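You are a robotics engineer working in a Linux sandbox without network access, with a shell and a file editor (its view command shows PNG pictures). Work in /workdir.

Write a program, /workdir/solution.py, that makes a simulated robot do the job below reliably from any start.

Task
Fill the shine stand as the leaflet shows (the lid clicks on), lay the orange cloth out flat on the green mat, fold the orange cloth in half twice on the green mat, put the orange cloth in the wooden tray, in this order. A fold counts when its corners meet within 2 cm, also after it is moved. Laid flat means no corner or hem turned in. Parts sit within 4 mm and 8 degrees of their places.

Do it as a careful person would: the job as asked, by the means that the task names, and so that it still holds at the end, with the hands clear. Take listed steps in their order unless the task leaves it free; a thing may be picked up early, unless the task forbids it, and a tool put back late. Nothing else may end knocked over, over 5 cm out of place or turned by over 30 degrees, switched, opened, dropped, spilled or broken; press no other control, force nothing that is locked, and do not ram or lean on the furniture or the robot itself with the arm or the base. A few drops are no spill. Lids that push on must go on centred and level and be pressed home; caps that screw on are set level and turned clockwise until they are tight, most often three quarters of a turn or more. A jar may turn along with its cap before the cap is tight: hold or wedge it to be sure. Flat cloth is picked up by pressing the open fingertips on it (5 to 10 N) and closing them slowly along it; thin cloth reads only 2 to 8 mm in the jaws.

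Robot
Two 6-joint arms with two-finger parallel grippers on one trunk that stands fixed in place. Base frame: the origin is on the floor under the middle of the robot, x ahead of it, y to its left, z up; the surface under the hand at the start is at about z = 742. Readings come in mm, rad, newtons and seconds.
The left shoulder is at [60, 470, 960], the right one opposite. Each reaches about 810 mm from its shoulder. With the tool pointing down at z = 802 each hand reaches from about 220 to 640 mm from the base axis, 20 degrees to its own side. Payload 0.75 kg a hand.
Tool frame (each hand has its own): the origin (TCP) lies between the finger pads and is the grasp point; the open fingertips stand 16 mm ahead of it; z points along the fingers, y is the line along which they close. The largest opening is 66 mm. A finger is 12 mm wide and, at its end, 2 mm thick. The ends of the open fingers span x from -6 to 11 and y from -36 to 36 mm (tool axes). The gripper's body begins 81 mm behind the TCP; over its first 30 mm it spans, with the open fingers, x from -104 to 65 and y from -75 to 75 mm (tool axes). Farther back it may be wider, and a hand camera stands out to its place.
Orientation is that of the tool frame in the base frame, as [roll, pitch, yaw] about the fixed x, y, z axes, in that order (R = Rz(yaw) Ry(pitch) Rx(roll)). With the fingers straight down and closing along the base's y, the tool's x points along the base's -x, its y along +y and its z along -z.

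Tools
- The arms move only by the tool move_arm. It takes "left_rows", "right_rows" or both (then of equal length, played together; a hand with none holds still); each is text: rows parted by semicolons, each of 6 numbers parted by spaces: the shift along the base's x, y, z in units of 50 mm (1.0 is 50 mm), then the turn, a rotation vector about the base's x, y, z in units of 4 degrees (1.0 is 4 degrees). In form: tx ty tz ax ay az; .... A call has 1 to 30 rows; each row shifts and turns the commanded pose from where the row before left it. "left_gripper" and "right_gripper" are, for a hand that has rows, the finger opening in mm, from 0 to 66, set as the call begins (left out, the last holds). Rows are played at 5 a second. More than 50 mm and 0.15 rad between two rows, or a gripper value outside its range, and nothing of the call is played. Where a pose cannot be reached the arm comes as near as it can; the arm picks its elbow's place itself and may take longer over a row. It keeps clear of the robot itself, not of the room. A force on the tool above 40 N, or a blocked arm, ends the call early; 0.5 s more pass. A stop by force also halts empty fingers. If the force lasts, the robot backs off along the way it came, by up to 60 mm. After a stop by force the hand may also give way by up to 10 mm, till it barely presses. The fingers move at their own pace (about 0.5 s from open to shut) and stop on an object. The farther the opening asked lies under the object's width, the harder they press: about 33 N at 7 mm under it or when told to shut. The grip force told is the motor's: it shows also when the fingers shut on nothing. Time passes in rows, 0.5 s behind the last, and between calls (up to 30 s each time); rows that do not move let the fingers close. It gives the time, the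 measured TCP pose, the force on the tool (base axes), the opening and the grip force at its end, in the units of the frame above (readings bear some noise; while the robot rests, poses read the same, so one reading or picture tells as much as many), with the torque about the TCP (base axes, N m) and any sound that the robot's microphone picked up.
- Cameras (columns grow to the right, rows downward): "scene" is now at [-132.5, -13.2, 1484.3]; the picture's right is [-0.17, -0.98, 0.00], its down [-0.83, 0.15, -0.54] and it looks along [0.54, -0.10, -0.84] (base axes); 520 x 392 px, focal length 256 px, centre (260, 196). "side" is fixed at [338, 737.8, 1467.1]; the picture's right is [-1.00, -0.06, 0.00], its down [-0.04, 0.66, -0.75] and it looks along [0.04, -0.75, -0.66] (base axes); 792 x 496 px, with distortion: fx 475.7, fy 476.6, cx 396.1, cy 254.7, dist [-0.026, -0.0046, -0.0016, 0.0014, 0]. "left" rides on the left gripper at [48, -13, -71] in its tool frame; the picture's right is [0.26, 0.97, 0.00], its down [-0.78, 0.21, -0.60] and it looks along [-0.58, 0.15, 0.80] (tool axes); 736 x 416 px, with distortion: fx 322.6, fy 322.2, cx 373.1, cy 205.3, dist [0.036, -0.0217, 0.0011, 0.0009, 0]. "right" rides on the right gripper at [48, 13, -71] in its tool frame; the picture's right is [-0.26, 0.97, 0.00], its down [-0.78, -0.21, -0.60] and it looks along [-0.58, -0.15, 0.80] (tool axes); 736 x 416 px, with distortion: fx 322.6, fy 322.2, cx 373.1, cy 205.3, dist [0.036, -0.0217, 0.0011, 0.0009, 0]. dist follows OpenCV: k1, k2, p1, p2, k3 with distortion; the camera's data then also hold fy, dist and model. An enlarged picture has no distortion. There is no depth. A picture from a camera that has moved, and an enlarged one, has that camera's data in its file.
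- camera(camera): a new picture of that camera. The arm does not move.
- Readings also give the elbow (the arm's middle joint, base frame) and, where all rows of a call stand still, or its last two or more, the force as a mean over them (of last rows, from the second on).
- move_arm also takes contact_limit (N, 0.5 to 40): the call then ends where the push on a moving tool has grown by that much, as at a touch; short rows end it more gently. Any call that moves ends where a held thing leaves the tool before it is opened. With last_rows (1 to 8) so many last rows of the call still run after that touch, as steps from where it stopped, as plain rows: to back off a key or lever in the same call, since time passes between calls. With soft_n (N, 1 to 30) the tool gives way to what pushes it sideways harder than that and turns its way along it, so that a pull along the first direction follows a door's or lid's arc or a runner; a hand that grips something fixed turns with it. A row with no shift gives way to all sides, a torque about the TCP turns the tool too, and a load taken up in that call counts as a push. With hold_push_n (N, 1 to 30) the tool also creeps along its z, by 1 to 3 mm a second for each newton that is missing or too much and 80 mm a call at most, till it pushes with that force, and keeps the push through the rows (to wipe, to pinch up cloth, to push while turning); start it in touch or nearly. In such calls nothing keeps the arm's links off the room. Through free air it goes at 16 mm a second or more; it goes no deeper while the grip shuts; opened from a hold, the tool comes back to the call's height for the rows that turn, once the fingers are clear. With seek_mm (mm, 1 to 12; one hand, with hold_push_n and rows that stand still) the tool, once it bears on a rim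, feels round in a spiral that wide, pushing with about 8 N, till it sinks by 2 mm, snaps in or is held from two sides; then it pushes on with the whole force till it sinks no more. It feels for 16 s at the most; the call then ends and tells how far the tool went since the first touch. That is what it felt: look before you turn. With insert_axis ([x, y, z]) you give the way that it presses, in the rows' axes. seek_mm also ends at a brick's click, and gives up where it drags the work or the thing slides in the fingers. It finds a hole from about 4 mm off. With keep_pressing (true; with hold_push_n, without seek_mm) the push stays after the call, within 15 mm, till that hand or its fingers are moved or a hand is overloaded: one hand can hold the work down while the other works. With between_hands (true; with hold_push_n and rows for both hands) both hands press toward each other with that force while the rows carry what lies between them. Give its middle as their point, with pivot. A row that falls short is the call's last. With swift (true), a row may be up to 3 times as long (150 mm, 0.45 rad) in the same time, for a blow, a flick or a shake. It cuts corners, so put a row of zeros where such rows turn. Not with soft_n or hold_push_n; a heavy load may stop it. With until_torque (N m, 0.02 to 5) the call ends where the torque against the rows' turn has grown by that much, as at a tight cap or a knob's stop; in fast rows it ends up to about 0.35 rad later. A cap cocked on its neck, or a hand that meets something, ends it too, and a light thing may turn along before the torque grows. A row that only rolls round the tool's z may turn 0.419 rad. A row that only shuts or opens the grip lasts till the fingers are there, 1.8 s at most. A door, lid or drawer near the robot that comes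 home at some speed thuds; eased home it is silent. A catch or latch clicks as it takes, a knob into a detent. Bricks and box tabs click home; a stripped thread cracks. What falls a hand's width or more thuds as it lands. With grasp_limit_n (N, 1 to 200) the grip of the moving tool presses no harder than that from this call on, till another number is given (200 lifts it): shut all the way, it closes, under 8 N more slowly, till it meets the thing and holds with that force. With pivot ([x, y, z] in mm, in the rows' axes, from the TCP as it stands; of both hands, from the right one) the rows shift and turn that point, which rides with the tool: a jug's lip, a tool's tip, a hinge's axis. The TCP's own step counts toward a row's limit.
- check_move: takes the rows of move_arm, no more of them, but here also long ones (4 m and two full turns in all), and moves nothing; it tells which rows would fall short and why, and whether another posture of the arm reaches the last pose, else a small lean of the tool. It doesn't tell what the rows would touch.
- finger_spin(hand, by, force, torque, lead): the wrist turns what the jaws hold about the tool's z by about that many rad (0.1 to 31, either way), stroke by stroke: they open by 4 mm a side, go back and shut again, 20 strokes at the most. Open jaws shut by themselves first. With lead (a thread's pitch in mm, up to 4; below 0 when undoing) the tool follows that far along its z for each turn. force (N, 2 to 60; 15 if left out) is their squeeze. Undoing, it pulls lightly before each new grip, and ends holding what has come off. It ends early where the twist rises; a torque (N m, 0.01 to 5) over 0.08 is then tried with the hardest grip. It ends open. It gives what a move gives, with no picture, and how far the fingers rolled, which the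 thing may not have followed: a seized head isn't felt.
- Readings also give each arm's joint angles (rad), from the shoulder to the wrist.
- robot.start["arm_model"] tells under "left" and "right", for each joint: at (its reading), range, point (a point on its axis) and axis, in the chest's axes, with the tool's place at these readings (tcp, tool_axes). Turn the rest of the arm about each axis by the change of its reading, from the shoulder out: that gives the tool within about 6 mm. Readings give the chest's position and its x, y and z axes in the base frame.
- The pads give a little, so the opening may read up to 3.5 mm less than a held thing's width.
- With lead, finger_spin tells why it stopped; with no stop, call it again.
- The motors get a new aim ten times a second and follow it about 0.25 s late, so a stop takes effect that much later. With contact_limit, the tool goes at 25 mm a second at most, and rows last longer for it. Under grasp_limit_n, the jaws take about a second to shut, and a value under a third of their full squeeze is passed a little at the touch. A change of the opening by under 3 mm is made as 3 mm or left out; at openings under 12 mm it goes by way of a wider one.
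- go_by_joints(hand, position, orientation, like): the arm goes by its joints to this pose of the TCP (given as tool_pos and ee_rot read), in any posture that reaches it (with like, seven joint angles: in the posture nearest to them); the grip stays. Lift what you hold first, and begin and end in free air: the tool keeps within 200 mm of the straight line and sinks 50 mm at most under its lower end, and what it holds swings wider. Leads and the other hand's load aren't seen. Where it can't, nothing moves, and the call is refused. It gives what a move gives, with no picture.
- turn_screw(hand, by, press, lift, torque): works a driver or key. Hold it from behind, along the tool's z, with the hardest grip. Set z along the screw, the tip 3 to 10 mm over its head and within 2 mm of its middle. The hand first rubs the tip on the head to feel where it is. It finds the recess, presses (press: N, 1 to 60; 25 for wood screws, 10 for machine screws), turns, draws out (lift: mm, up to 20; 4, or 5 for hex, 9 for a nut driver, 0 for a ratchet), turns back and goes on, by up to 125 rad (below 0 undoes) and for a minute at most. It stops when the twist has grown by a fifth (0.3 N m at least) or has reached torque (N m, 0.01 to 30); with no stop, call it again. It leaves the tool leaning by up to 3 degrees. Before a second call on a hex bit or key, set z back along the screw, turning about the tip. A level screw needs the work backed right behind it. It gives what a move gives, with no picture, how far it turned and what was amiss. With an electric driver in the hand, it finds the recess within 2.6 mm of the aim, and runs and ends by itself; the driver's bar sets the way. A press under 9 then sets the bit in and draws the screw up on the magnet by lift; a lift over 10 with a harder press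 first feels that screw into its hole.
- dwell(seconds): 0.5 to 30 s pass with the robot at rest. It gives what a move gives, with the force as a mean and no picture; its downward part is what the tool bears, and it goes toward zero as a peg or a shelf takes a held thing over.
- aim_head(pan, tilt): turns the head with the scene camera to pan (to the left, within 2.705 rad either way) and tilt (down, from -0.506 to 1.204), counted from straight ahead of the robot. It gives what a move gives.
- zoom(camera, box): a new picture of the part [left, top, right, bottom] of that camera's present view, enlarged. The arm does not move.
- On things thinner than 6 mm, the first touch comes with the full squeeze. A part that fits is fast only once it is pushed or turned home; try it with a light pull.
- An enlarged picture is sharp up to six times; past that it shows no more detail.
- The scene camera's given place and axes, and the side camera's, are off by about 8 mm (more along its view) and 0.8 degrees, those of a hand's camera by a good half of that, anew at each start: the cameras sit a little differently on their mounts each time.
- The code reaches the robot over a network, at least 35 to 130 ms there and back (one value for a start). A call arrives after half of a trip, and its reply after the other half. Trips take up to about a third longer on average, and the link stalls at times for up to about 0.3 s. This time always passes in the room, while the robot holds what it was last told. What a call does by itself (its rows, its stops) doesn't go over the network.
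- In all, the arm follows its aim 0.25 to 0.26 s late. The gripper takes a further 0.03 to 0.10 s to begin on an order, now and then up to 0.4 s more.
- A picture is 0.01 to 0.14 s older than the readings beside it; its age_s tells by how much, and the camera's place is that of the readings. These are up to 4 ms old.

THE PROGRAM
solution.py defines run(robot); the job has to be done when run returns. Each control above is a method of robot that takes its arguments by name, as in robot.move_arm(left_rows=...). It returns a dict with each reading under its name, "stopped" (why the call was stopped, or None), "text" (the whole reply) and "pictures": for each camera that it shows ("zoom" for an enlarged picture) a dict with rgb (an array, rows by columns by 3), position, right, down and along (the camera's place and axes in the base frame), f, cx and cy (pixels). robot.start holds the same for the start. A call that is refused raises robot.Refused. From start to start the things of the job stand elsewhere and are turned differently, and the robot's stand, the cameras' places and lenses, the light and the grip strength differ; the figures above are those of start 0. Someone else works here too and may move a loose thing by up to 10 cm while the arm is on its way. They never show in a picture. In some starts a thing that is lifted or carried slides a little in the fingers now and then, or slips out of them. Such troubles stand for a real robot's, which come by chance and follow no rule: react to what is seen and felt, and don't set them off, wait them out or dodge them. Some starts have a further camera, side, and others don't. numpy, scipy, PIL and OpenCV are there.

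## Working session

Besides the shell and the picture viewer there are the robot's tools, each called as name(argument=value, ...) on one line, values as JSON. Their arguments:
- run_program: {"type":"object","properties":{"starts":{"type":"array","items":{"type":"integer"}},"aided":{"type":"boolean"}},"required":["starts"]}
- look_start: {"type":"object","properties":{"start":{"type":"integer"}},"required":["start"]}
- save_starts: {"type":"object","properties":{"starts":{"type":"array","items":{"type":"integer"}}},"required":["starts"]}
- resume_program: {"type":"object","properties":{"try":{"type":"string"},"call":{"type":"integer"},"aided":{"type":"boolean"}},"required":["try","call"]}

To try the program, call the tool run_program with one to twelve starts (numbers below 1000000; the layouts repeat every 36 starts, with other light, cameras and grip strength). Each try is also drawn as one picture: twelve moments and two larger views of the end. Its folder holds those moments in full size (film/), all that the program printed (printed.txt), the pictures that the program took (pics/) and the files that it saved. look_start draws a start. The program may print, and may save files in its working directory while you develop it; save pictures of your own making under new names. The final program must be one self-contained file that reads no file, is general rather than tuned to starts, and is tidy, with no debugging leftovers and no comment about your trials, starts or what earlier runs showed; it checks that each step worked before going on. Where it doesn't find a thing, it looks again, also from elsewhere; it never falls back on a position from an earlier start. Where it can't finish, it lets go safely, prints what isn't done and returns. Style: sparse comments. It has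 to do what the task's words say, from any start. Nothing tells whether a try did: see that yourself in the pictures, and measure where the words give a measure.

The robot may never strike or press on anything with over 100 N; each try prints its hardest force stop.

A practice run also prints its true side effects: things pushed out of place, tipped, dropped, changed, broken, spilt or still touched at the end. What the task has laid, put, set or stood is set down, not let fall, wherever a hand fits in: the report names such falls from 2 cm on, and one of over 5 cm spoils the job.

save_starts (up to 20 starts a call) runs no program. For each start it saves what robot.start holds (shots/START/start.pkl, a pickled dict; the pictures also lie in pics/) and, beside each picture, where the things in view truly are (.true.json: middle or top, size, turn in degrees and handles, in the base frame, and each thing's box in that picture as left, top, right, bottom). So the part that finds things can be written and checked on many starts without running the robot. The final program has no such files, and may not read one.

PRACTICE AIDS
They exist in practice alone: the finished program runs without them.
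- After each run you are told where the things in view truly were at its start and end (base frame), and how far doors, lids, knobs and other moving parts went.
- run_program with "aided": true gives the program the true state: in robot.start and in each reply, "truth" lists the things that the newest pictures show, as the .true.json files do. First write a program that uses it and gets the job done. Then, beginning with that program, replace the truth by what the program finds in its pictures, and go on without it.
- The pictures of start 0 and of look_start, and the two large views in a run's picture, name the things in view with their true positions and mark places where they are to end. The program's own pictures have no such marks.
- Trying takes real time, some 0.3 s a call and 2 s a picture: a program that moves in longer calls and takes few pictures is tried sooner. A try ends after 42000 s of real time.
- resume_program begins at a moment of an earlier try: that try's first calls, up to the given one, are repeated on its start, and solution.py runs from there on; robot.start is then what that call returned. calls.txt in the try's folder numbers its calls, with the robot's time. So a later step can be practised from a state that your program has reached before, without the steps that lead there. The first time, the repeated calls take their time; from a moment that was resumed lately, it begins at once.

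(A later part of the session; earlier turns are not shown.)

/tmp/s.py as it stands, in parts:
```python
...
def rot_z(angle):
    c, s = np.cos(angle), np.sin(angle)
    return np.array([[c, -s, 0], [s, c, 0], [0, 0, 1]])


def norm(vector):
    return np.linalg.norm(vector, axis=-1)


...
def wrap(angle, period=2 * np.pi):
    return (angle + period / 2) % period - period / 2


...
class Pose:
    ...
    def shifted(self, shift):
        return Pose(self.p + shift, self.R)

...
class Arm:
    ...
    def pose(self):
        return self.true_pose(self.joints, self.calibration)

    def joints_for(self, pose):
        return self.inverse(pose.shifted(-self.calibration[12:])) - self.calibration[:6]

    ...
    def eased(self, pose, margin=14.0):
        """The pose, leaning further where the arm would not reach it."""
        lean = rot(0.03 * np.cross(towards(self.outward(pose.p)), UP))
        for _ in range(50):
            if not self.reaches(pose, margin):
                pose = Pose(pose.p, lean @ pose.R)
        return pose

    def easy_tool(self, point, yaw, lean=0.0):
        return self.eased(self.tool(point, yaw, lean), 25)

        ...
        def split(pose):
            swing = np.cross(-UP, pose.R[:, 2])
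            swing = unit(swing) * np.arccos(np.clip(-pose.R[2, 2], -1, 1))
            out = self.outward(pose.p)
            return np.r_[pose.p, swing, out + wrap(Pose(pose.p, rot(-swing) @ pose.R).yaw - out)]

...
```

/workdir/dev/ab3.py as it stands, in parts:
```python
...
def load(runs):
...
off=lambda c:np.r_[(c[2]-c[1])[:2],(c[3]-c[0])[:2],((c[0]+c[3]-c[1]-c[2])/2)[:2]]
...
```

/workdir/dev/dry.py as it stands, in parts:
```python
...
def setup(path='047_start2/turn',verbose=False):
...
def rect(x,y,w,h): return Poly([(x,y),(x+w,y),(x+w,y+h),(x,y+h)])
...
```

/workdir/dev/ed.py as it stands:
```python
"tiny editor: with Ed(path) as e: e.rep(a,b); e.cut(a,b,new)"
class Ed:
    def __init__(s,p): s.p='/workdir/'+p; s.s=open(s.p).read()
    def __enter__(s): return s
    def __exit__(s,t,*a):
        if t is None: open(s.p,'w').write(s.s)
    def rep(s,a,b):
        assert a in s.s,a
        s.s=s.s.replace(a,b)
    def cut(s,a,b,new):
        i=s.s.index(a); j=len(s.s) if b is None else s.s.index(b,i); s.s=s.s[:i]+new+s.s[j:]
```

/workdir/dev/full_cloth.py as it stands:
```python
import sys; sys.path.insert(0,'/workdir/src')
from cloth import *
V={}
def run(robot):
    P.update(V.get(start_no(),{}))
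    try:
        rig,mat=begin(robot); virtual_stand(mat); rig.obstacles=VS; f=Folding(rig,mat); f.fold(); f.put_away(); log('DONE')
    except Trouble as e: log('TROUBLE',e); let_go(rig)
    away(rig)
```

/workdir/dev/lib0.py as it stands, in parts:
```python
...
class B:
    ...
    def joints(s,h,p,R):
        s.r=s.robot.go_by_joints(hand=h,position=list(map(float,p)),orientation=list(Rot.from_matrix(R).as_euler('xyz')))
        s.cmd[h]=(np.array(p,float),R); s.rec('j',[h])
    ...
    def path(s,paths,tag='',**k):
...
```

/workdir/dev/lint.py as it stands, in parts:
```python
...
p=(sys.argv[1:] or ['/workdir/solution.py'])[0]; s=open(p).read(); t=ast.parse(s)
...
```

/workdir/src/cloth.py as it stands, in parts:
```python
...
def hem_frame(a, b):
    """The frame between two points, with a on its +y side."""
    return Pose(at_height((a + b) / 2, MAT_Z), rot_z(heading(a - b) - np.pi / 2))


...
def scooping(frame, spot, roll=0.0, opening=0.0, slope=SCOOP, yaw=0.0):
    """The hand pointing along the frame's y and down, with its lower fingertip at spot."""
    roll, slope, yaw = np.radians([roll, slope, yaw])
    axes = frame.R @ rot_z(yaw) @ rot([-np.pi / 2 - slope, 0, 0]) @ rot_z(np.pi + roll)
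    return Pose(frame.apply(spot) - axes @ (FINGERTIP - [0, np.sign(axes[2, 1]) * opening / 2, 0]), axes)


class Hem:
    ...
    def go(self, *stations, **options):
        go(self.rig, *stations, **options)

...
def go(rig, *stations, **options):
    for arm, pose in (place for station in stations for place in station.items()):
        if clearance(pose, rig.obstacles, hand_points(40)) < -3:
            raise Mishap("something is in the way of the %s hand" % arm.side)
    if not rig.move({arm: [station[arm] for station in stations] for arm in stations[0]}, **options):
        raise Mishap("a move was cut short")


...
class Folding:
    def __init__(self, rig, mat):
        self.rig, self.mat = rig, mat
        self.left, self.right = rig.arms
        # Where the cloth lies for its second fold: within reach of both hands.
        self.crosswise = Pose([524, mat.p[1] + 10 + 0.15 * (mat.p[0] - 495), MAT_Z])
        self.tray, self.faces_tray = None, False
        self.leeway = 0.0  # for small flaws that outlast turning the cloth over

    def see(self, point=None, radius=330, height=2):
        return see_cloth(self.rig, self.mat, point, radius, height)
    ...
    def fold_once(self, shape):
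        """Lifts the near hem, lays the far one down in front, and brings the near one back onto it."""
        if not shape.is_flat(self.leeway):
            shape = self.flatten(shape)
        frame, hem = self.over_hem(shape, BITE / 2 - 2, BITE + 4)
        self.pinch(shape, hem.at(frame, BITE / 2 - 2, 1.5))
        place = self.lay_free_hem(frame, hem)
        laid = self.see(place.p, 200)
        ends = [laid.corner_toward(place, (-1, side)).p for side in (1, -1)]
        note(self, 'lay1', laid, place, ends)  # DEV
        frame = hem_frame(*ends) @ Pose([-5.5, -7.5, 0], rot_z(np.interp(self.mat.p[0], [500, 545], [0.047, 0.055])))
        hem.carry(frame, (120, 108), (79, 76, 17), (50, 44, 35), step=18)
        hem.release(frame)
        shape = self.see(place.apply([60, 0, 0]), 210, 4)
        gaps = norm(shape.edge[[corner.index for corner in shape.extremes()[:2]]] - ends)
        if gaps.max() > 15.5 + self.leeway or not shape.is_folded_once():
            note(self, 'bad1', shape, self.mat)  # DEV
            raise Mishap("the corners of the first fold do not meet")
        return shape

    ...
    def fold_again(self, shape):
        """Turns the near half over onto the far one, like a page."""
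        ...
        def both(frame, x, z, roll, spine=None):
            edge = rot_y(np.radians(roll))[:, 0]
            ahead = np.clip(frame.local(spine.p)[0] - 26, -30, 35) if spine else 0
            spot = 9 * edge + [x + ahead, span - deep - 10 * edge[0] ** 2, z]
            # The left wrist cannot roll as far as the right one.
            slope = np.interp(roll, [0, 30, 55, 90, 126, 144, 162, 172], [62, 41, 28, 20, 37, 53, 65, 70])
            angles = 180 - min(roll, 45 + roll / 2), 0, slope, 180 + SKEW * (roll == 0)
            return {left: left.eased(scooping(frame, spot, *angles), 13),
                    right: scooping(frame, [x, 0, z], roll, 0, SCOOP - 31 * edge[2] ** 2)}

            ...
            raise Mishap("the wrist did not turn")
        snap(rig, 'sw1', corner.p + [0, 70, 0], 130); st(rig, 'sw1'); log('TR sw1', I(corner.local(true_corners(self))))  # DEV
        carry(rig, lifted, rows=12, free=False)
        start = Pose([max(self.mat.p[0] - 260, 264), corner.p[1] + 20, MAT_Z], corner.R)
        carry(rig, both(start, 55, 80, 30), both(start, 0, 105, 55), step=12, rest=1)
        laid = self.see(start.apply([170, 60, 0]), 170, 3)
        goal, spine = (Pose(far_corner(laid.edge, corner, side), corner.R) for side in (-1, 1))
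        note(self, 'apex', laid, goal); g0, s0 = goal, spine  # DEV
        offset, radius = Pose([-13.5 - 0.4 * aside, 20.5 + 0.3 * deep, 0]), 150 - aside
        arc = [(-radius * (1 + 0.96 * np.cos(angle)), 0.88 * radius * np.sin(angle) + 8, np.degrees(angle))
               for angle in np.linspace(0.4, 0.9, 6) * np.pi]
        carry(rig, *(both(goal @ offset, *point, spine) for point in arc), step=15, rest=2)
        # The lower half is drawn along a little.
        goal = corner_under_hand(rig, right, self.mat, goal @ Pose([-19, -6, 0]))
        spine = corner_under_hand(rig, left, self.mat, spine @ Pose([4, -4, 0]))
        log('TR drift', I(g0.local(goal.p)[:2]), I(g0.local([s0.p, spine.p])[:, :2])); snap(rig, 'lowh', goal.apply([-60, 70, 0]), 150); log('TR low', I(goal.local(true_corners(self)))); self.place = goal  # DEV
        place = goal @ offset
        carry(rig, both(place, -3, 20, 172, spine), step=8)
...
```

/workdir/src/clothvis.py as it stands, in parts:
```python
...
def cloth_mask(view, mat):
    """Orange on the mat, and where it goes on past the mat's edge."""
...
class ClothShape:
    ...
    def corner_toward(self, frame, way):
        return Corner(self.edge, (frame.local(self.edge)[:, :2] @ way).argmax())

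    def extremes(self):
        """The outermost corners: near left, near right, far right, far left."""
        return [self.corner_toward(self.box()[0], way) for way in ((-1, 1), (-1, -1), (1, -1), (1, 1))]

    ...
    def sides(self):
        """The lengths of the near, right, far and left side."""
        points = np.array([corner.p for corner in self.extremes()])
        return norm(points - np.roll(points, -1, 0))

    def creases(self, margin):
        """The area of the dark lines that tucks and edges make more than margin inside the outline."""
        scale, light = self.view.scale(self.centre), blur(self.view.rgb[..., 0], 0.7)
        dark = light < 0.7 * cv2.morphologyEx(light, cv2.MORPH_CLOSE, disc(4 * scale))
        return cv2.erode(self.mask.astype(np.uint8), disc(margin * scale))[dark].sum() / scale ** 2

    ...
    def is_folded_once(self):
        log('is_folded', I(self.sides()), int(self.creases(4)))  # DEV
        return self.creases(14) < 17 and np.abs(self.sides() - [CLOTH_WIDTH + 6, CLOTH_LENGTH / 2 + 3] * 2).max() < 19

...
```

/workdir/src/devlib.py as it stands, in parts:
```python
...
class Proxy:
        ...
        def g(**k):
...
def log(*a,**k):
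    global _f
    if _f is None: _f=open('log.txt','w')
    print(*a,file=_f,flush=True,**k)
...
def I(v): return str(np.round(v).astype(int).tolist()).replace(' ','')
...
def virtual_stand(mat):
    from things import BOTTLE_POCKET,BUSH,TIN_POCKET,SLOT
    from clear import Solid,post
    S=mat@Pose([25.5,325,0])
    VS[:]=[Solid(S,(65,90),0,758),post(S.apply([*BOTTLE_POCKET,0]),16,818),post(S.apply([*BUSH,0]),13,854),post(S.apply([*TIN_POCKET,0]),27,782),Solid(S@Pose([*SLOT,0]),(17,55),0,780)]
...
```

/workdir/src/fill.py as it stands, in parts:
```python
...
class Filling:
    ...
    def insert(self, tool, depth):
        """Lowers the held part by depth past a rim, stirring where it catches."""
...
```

View /workdir/tmp/v.png

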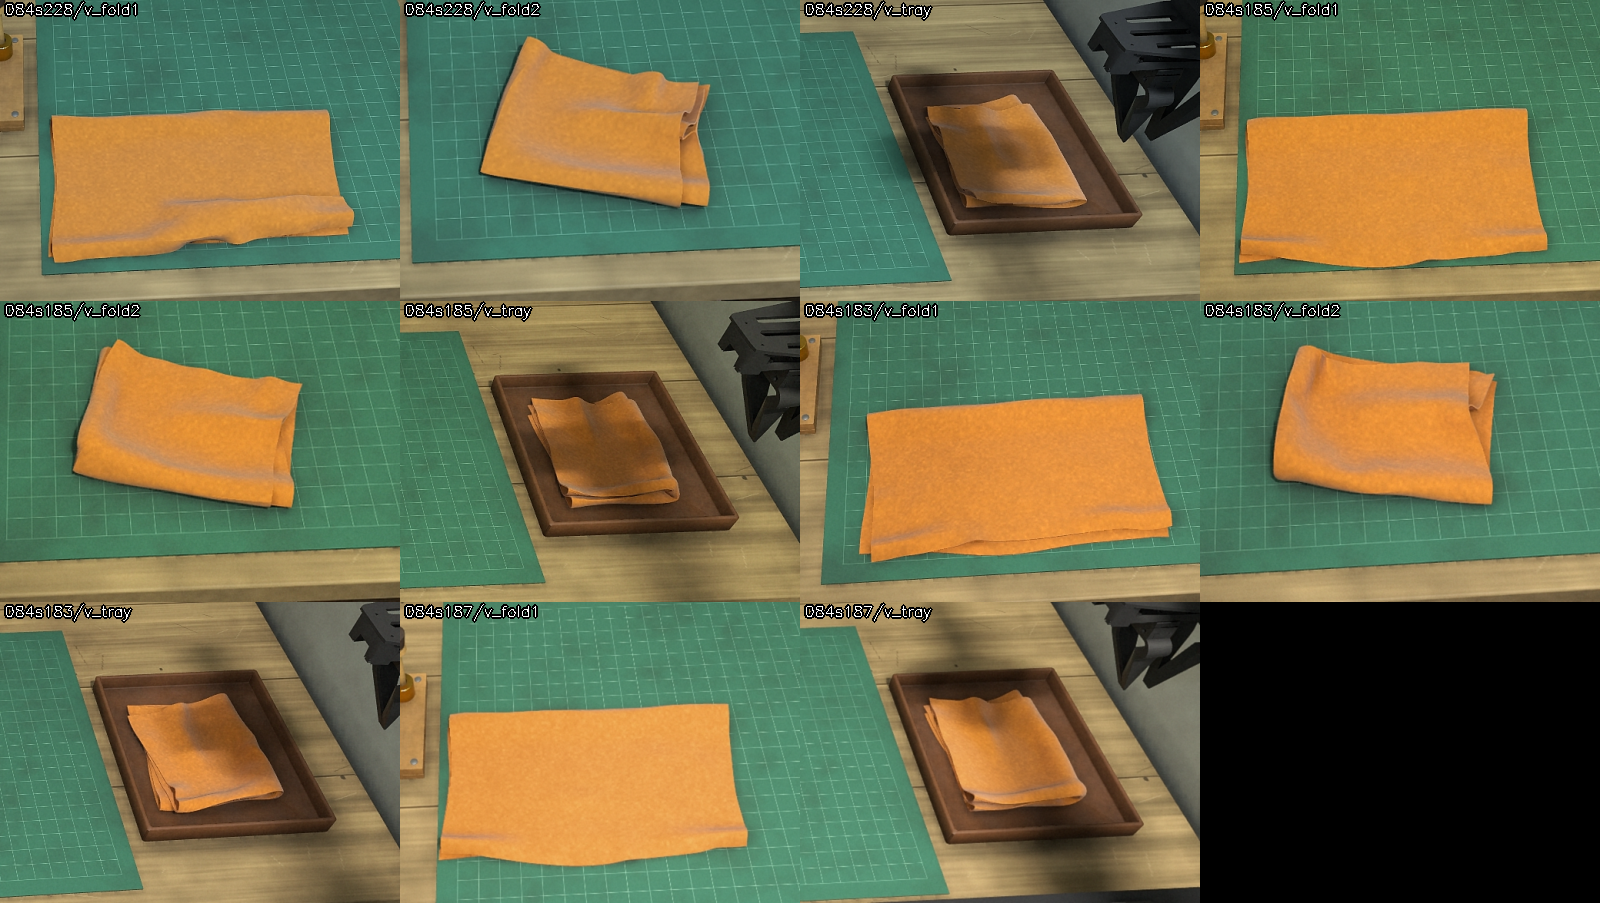

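```bash
cd /workdir && cat > dev/f1c.py <<'E'
"picture estimates of the first fold against the truth"
import glob,sys,pickle,re; sys.path.insert(0,'/workdir/src'); sys.path.insert(0,'/workdir/dev')
from cloth import *
import ab3,devlib,clothvis
clothvis.log=lambda *a,**k:None
T={d:(redo,S) for d,redo,S in ab3.load(sys.argv[1:])}; rows=[]
for d in sorted(sum([glob.glob('/workdir/runs/%s_*'%r) for r in sys.argv[1:]],[])):
    fs=sorted(glob.glob(d+'/k*.pkl'))
    for z,a,b in zip(fs,fs[1:],fs[2:]):
        if 'lay1' in a and ('fold1' in b or 'bad1' in b):
            v,mat,_,c0=pickle.load(open(z,'rb')); s0=ClothShape(v,cloth_mask(v,mat)); e=[k.p for k in s0.extremes()]; skew=norm(e[0]-e[2])-norm(e[1]-e[3])
            v,mat,F,c=pickle.load(open(a,'rb')); laid=ClothShape(v,cloth_mask(v,mat)); ends=[laid.corner_toward(F,(-1,s)).p for s in (1,-1)]
            v,mat,_,c1=pickle.load(open(b,'rb')); s=ClothShape(v,cloth_mask(v,mat),MAT_Z+4)
            low=np.argsort(c[:,2])[:2]; high=[i for i in range(4) if i not in low]
            o=lambda ix,c:sorted(ix,key=lambda i:-c[i,1]); low,high=o(low,c),o(high,c1)
            H=hem_frame(*ends); g=(s.edge[[k.index for k in s.extremes()[:2]]]-ends)@H.R; g2=(np.array([k.p for k in s.extremes()[:2]])-ends)@H.R
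            t=(c1[high]-c1[low])@H.R; last=d in T and 'fold1' in b
            rows.append((t[1,0],'%-13s skew %4d gaps %-20s fit %-20s true %-20s sides %s %s'%(d.split('/')[-1],skew,I(g[:,:2]),I(g2[:,:2]),I(t[:,:2]),I(s.sides()),I(ab3.off(T[d][1]['tray'])[[1,3,5]]) if last else ''),g[1,0],g2[1,0],s.sides()))
for r in sorted(rows,key=lambda r:r[0]): print(r[1])
A=np.array([[r[0],r[2],r[3]] for r in rows]); print('err',(A[:,1:]-A[:,:1]).mean(0),(A[:,1:]-A[:,:1]).std(0))
E
python3 dev/f1c.py 079 080 081 084
```

```text
080_start84   skew  -18 gaps [[-9,-2],[-17,-5]]   fit [[-11,0],[-19,-6]]   true [[-1,-2],[-22,-4]]   sides [296,187,305,176] [-24,-2,-11]
081_start115  skew  -21 gaps [[-4,0],[-10,-6]]    fit [[-4,0],[-11,-8]]    true [[7,-4],[-12,-5]]    sides [298,180,305,178] 
084_start185  skew  -22 gaps [[-9,0],[-6,-3]]     fit [[-10,0],[-8,-7]]    true [[8,-2],[-12,-3]]    sides [298,180,304,179] [-19,10,-12]
084_start195  skew  -17 gaps [[-12,-1],[-5,-2]]   fit [[-13,0],[-6,-4]]    true [[4,-2],[-9,-2]]     sides [296,185,304,176] [-11,12,-4]
081_start120  skew  -25 gaps [[-12,-1],[0,-8]]    fit [[-13,0],[-1,-11]]   true [[8,-3],[-7,-7]]     sides [303,183,306,178] [-10,11,-10]
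084_start181  skew  -16 gaps [[-3,-1],[-3,-5]]    fit [[-4,0],[-5,-8]]     true [[6,-2],[-6,-3]]     sides [301,177,301,178] [-12,12,-5]
084_start196  skew  -17 gaps [[-5,-1],[-1,-6]]    fit [[-6,1],[-3,-9]]     true [[-1,-5],[-6,-4]]    sides [302,181,305,181] [-12,7,-8]
084_start187  skew  -17 gaps [[-6,-1],[-1,-5]]    fit [[-7,1],[-2,-9]]     true [[6,-2],[-6,-3]]     sides [300,177,304,179] [-14,9,-8]
080_start85   skew  -17 gaps [[-4,1],[-2,-6]]     fit [[-4,2],[-3,-9]]     true [[5,-3],[-6,-5]]     sides [301,183,304,178] [-9,12,-4]
080_start77   skew  -20 gaps [[-8,-1],[-1,-8]]    fit [[-9,0],[-2,-9]]     true [[5,-1],[-6,-7]]     sides [298,182,302,175] [-8,11,-2]
079_start12   skew  -23 gaps [[-5,0],[-2,-7]]     fit [[-7,1],[-3,-10]]    true [[5,-5],[-5,-5]]     sides [301,180,306,179] [-13,8,-6]
081_start156  skew  -20 gaps [[-5,0],[0,-10]]     fit [[-6,1],[-1,-14]]    true [[-2,-7],[-5,-8]]    sides [307,181,305,182] [-11,6,-12]
079_start10   skew  -16 gaps [[-5,-1],[-2,-8]]    fit [[-6,0],[-4,-10]]    true [[3,-4],[-4,-8]]     sides [300,181,303,178] [-8,11,0]
081_start75   skew  -18 gaps [[-9,0],[0,-8]]      fit [[-10,1],[-1,-10]]   true [[6,-4],[-4,-7]]     sides [301,182,303,175] [-7,17,0]
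079_start5    skew  -18 gaps [[-5,0],[0,-8]]      fit [[-6,1],[0,-11]]     true [[5,-3],[-4,-8]]     sides [302,181,296,178] [-7,10,2]
079_start16   skew  -15 gaps [[-2,0],[0,-7]]      fit [[-4,1],[-1,-11]]    true [[4,-5],[-3,-7]]     sides [303,181,303,179] [-9,8,-2]
084_start188  skew  -18 gaps [[-10,0],[0,-7]]     fit [[-11,1],[-1,-11]]   true [[6,-5],[-3,-8]]     sides [301,182,305,177] [-7,13,-2]
084_start182  skew  -21 gaps [[-7,-1],[2,-6]]     fit [[-7,0],[0,-8]]      true [[6,-4],[-3,-5]]     sides [299,177,303,176] [-9,12,0]
081_start121  skew  -19 gaps [[-6,0],[1,-6]]      fit [[-7,1],[0,-8]]      true [[4,-6],[-3,-5]]     sides [304,181,303,177] 
079_start0    skew  -14 gaps [[-5,-1],[1,-10]]    fit [[-6,0],[0,-13]]     true [[-1,-6],[-3,-9]]    sides [304,179,301,178] [-6,12,6]
081_start82   skew  -13 gaps [[-6,-1],[-1,-10]]   fit [[-6,1],[-2,-13]]    true [[6,-3],[-3,-9]]     sides [302,179,304,178] 
081_start83   skew  -16 gaps [[-9,0],[-1,-8]]     fit [[-10,1],[-3,-11]]   true [[6,-4],[-3,-6]]     sides [302,183,304,178] 
081_start116  skew  -18 gaps [[-7,0],[-1,-7]]     fit [[-7,1],[-3,-11]]    true [[5,-4],[-3,-7]]     sides [301,181,305,178] 
080_start78   skew  -16 gaps [[-6,-1],[-2,-10]]   fit [[-6,0],[-4,-12]]    true [[1,-2],[-3,-8]]     sides [302,181,303,177] [-8,10,-6]
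079_start8    skew  -13 gaps [[-3,0],[-1,-8]]     fit [[-4,1],[-3,-10]]    true [[-1,-8],[-3,-7]]    sides [304,182,304,178] [-6,8,-1]
080_start81   skew  -18 gaps [[-7,-1],[0,-11]]    fit [[-8,0],[0,-13]]     true [[3,-3],[-3,-10]]    sides [302,180,302,177] [-8,12,0]
080_start86   skew  -14 gaps [[-4,-1],[-1,-10]]   fit [[-5,1],[-2,-13]]    true [[-2,-8],[-2,-10]]   sides [304,180,303,179] [-7,8,-2]
080_start72   skew  -16 gaps [[-5,-1],[-1,-9]]    fit [[-4,0],[-2,-12]]    true [[0,-5],[-2,-9]]     sides [302,180,303,177] [-7,11,1]
081_start89   skew  -15 gaps [[-3,-1],[0,-7]]     fit [[-4,0],[-1,-10]]    true [[6,-3],[-2,-7]]     sides [302,180,302,177] 
080_start88   skew  -17 gaps [[-6,-1],[0,-8]]     fit [[-6,0],[-1,-10]]    true [[8,-3],[-2,-6]]     sides [302,180,302,178] [-7,10,-6]
079_start1    skew  -19 gaps [[-4,-1],[0,-8]]     fit [[-6,0],[-2,-11]]    true [[6,-5],[-2,-7]]     sides [302,178,303,177] [-8,12,0]
080_start87   skew  -12 gaps [[-3,-2],[0,-8]]     fit [[-3,0],[-1,-11]]    true [[1,-5],[-2,-6]]     sides [300,179,304,177] [-7,11,-3]
081_start109  skew  -21 gaps [[-8,-1],[2,-9]]     fit [[-9,0],[1,-13]]     true [[7,-4],[-1,-6]]     sides [303,179,303,178] 
079_start17   skew  -17 gaps [[-4,-1],[0,-9]]     fit [[-5,0],[-1,-12]]    true [[0,-8],[-1,-9]]     sides [304,181,304,178] [-6,9,0]
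080_start80   skew  -16 gaps [[-9,0],[3,-9]]      fit [[-10,1],[1,-12]]    true [[6,-4],[0,-8]]      sides [304,179,305,176] [-4,14,3]
079_start2    skew  -19 gaps [[-3,-1],[3,-8]]     fit [[-4,1],[2,-11]]     true [[3,-8],[0,-7]]      sides [306,178,303,178] [-6,11,2]
084_start193  skew  -11 gaps [[-3,-1],[2,-2]]     fit [[-4,0],[1,-5]]      true [[7,-8],[1,-1]]      sides [296,179,301,177] [-1,12,8]
084_start192  skew  -21 gaps [[-14,-2],[11,-6]]   fit [[-15,-1],[7,-10]]   true [[7,-7],[2,-2]]      sides [305,179,306,180] [-7,10,-2]
081_start76   skew  -20 gaps [[-5,-1],[7,-10]]    fit [[-5,1],[4,-14]]     true [[2,-5],[2,-8]]      sides [303,176,303,177] 
084_start194  skew  -18 gaps [[-5,-2],[4,-8]]     fit [[-4,-1],[1,-13]]    true [[0,-5],[2,-7]]      sides [302,178,303,176] [-6,11,0]
081_start74   skew  -19 gaps [[-5,-2],[5,-9]]     fit [[-6,-1],[2,-13]]    true [[6,-6],[2,-8]]      sides [304,177,302,177] 
079_start7    skew  -22 gaps [[-3,0],[5,-9]]      fit [[-4,0],[3,-13]]     true [[6,-9],[4,-8]]      sides [305,176,303,177] [-3,10,10]
084_start183  skew  -17 gaps [[-7,0],[12,-11]]    fit [[-8,0],[10,-16]]    true [[2,-7],[5,-9]]      sides [307,174,301,176] 
084_start228  skew  -29 gaps [[-10,-6],[7,-1]]    fit [[-13,-2],[6,-1]]    true [[-6,-6],[9,-5]]     sides [291,160,302,187] [-16,-2,2]
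084_start183  skew    5 gaps [[0,-1],[-1,0]]      fit [[2,0],[0,0]]        true [[-9,-12],[11,-5]]   sides [299,179,303,167] [-5,19,13]
err [2.7 1.4] [2.9 2.6]
```

```bash
cd /workdir && grep -n "left.aim" src/cloth.py; cat > tmp/wd.py <<'E'
import sys; sys.path.insert(0,'/workdir/dev')
import dry; from dry import *
import io,contextlib
for mx,my,dx,dy,yaw in [(445,-150,0,0,0),(445,-150,-20,-20,.1),(445,-150,-20,20,-.1),(445,-100,-15,0,0),(545,-200,0,0,0),(545,-200,10,-20,.12),(545,-200,10,-20,-.12),(495,-100,0,0,0)]:
    f=setup(); f.mat=Pose([mx,my,MAT_Z]); virtual_stand(f.mat); y=my-78+.15*(mx-495); f.crosswise=Pose([524,y+88,MAT_Z]); yc=y+31; xf=max(mx-45,479)+14
    f.see=lambda p=None,r=0,h=0:{110:rect(384,y+16,300,160),130:rect(367,y+8,300,160),230:rect(376,y,305,170),170:rect(xf-155,yc,155,178)}.get(r)
    cloth.corner_under_hand=lambda rig,a,mat,ex:Pose(ex.p+[dx,dy,0],ex.R@rot_z(yaw))
    tr=f.trace; f.trace=lambda *a:tr(*a) or (20,25)
    play=Rig.play; L=[]
    def spy(s,paths,**k):
        if f.left in paths: L.append(np.array([f.left.joints_for(p) for p in paths[f.left]]))
        return play(s,paths,**k)
    Rig.play=spy
    with contextlib.redirect_stdout(io.StringIO()): f.fold_again(rect(376,y,305,170))
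    k=[i for i,q in enumerate(L) if len(q)==1][-3:]
    print(mx,my,dx,dy,yaw,f.left.limits[3:].round(2).tolist() if dx==0 and mx==445 else '')
    for q in L[-5:-1]: print('    ',len(q),q[0,3:],q[len(q)//2,3:],q[-1,3:])
E
cd tmp && python3 wd.py
```

```text
413:        go(rig, {left: left.aim}, grip=22)
414:        go(rig, {left: left.aim.shifted(-24 * left.aim.R[:, 2])}, {left: left.aim.shifted([-20, 14, 110])}, step=12)
445 -150 0 0 0 [[-3.05, 3.05], [-1.83, 2.2], [-3.05, 3.05]]
     4 [0.37 1.   2.87] [0.34 1.03 2.94] [0.32 1.05 2.97]
     1 [0.32 1.05 2.97] [0.32 1.05 2.97] [0.32 1.05 2.97]
     11 [0.32 1.04 2.97] [0.31 1.07 2.98] [0.3  1.15 3.01]
     1 [ 0.05  1.49 -0.07] [ 0.05  1.49 -0.07] [ 0.05  1.49 -0.07]
445 -150 -20 -20 0.1 
     7 [0.38 0.99 2.88] [0.32 0.99 3.01] [ 0.27  1.01 -3.14]
     1 [ 0.27  1.01 -3.14] [ 0.27  1.01 -3.14] [ 0.27  1.01 -3.14]
     11 [ 0.27  1.   -3.14] [ 0.27  1.03 -3.13] [ 0.25  1.11 -3.1 ]
     1 [ 0.05  1.49 -0.07] [ 0.05  1.49 -0.07] [ 0.05  1.49 -0.07]
445 -150 -20 20 -0.1 
     6 [0.38 1.   2.84] [0.36 1.03 2.85] [0.34 1.05 2.85]
     1 [0.34 1.05 2.85] [0.34 1.05 2.85] [0.34 1.05 2.85]
     10 [0.34 1.05 2.85] [0.33 1.11 2.87] [0.32 1.17 2.91]
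     1 [ 0.05  1.49 -0.07] [ 0.05  1.49 -0.07] [ 0.05  1.49 -0.07]
445 -100 -15 0 0 
     5 [0.43 0.88 2.74] [0.39 0.91 2.82] [0.34 0.94 2.89]
     1 [0.34 0.94 2.89] [0.34 0.94 2.89] [0.34 0.94 2.89]
     10 [0.34 0.95 2.89] [0.33 1.02 2.92] [0.31 1.09 2.95]
     1 [ 0.05  1.49 -0.07] [ 0.05  1.49 -0.07] [ 0.05  1.49 -0.07]
545 -200 0 0 0 
     4 [0.42 0.87 2.81] [0.41 0.81 2.84] [0.41 0.77 2.86]
     1 [0.41 0.77 2.86] [0.41 0.77 2.86] [0.41 0.77 2.86]
     10 [0.42 0.75 2.84] [0.4  0.79 2.87] [0.37 0.86 2.92]
     1 [ 0.05  1.49 -0.07] [ 0.05  1.49 -0.07] [ 0.05  1.49 -0.07]
545 -200 10 -20 0.12 
     6 [0.43 0.86 2.83] [0.41 0.73 2.92] [0.4  0.65 2.98]
     1 [0.4  0.65 2.98] [0.4  0.65 2.98] [0.4  0.65 2.98]
     10 [0.42 0.61 2.95] [0.4  0.64 2.98] [0.36 0.71 3.04]
     1 [ 0.05  1.49 -0.07] [ 0.05  1.49 -0.07] [ 0.05  1.49 -0.07]
545 -200 10 -20 -0.12 
     5 [0.45 0.85 2.76] [0.49 0.75 2.68] [0.54 0.65 2.6 ]
     1 [0.54 0.65 2.6 ] [0.54 0.65 2.6 ] [0.54 0.65 2.6 ]
     10 [0.57 0.63 2.56] [0.55 0.65 2.59] [0.49 0.72 2.67]
     1 [ 0.05  1.49 -0.07] [ 0.05  1.49 -0.07] [ 0.05  1.49 -0.07]
495 -100 0 0 0 
     4 [0.43 0.88 2.72] [0.37 0.94 2.82] [0.35 0.97 2.87]
     1 [0.35 0.97 2.87] [0.35 0.97 2.87] [0.35 0.97 2.87]
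     10 [0.35 0.98 2.87] [0.33 1.04 2.9 ] [0.32 1.11 2.93]
     1 [ 0.05  1.49 -0.07] [ 0.05  1.49 -0.07] [ 0.05  1.49 -0.07]
```

```bash
cd /workdir && PYTHONPATH=dev python3 - <<'E'
from ed import Ed
with Ed('src/core.py') as e:
    e.rep('''    def easy_tool(self''','''    def unwound(self, pose):
        """The pose, rolled back where the last joint would come to its end."""
        roll = self.joints[5] + wrap(self.joints_for(pose)[5] - self.joints[5])
        excess = roll - np.clip(roll, *(self.limits[5] + [0.07, -0.07]))
        return Pose(pose.p, pose.R @ rot_z(-self.sense * excess))

    def easy_tool(self''')
with Ed('src/clothvis.py') as e:
    e.rep('''    def creases(self''','''    def slant(self):
        """The cloth is cut a little askew: 1 if its diagonal from near right to far left is the longer one, else -1."""
        a, b, c, d = (corner.p for corner in self.extremes())
        return 1 if norm(b - d) > norm(a - c) + 4 else -1

    def creases(self''')
with Ed('src/cloth.py') as e:
    e.rep('''        self.leeway = 0.0  # for small flaws that outlast turning the cloth over
''','''        self.leeway = 0.0  # for small flaws that outlast turning the cloth over
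        self.overhang = 0.0  # of the first fold's upper right corner, which hides the lower one
''')
    e.rep('''        frame = hem_frame(*ends) @ Pose([-5.5, -7.5, 0], rot_z(np.interp(self.mat.p[0], [500, 545], [0.047, 0.055])))
''','''        slant = shape.slant()
        frame = hem_frame(*ends) @ Pose([-4, -9.5 * slant, 0], rot_z(0.023 * slant))
''')
    e.rep('''        gaps = norm(shape.edge[[corner.index for corner in shape.extremes()[:2]]] - ends)
        if gaps.max() > 15.5 + self.leeway or not shape.is_folded_once():
''','''        gaps = np.subtract([corner.p for corner in shape.extremes()[:2]], ends) @ frame.R
        log('gaps', slant, I(gaps[:, :2]))  # DEV
        self.overhang = np.clip(2.5 - gaps[1, 0], -2.5, 14)
        if max(norm(gaps).max() - 22, -11 - gaps[int(slant > 0), 0]) > self.leeway or not shape.is_folded_once():
''')
    e.rep('''left.eased(scooping(frame, spot, *angles), 13),''','''left.unwound(left.eased(scooping(frame, spot, *angles), 13)),''')
    e.rep('''        offset, radius = Pose([-13.5 - 0.4 * aside, 20.5 + 0.3 * deep, 0]), 150 - aside
''','''        offset, radius = Pose([-13.5 - 0.4 * aside, 20.5 + 0.3 * deep + 0.6 * self.overhang, 0]), 150 - aside
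''')
    e.rep('''        go(rig, {left: left.aim.shifted(-24 * left.aim.R[:, 2])}, {left: left.aim.shifted([-20, 14, 110])}, step=12)
''','''        way_out = -24 * left.aim.R[:, 2], [-20, 14, 110]
        go(rig, *({left: left.unwound(left.aim.shifted(shift))} for shift in way_out), step=12)
''')
E
cd tmp && python3 wd.py | head -12; cd ..; python3 dev/build.py /tmp/s.py && python3 dev/lint.py /tmp/s.py
cp dev/full_cloth.py solution.py && sed -i "s/^V={}/V={3:dict(fail='turn'),13:dict(fail='turn'),14:dict(fail='turn'),8:dict(fail='turn')}/" solution.py; cat solution.py; ls cache
```

```text
445 -150 0 0 0 [[-3.05, 3.05], [-1.83, 2.2], [-3.05, 3.05]]
     4 [0.37 1.   2.87] [0.34 1.03 2.94] [0.32 1.05 2.97]
     1 [0.32 1.05 2.97] [0.32 1.05 2.97] [0.32 1.05 2.97]
     11 [0.32 1.04 2.97] [0.31 1.07 2.97] [0.3  1.15 2.98]
     1 [ 0.05  1.49 -0.07] [ 0.05  1.49 -0.07] [ 0.05  1.49 -0.07]
445 -150 -20 -20 0.1 
     7 [0.38 0.99 2.85] [0.32 0.99 2.92] [0.27 1.01 2.98]
     1 [0.27 1.01 2.98] [0.27 1.01 2.98] [0.27 1.01 2.98]
     11 [0.27 1.   2.98] [0.27 1.03 2.97] [0.25 1.11 2.98]
     1 [ 0.05  1.49 -0.07] [ 0.05  1.49 -0.07] [ 0.05  1.49 -0.07]
445 -150 -20 20 -0.1 
     6 [0.38 1.   2.84] [0.36 1.03 2.85] [0.34 1.05 2.85]
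undefined set() lines 2044
import sys; sys.path.insert(0,'/workdir/src')
from cloth import *
V={3:dict(fail='turn'),13:dict(fail='turn'),14:dict(fail='turn'),8:dict(fail='turn')}
def run(robot):
    P.update(V.get(start_no(),{}))
    try:
        rig,mat=begin(robot); virtual_stand(mat); rig.obstacles=VS; f=Folding(rig,mat); f.fold(); f.put_away(); log('DONE')
    except Trouble as e: log('TROUBLE',e); let_go(rig)
    away(rig)
0.pkl
1.pkl
10.pkl
11.pkl
12.pkl
13.pkl
14.pkl
15.pkl
16.pkl
17.pkl
2.pkl
3.pkl
39.pkl
4.pkl
5.pkl
6.pkl
7.pkl
8.pkl
9.pkl
```

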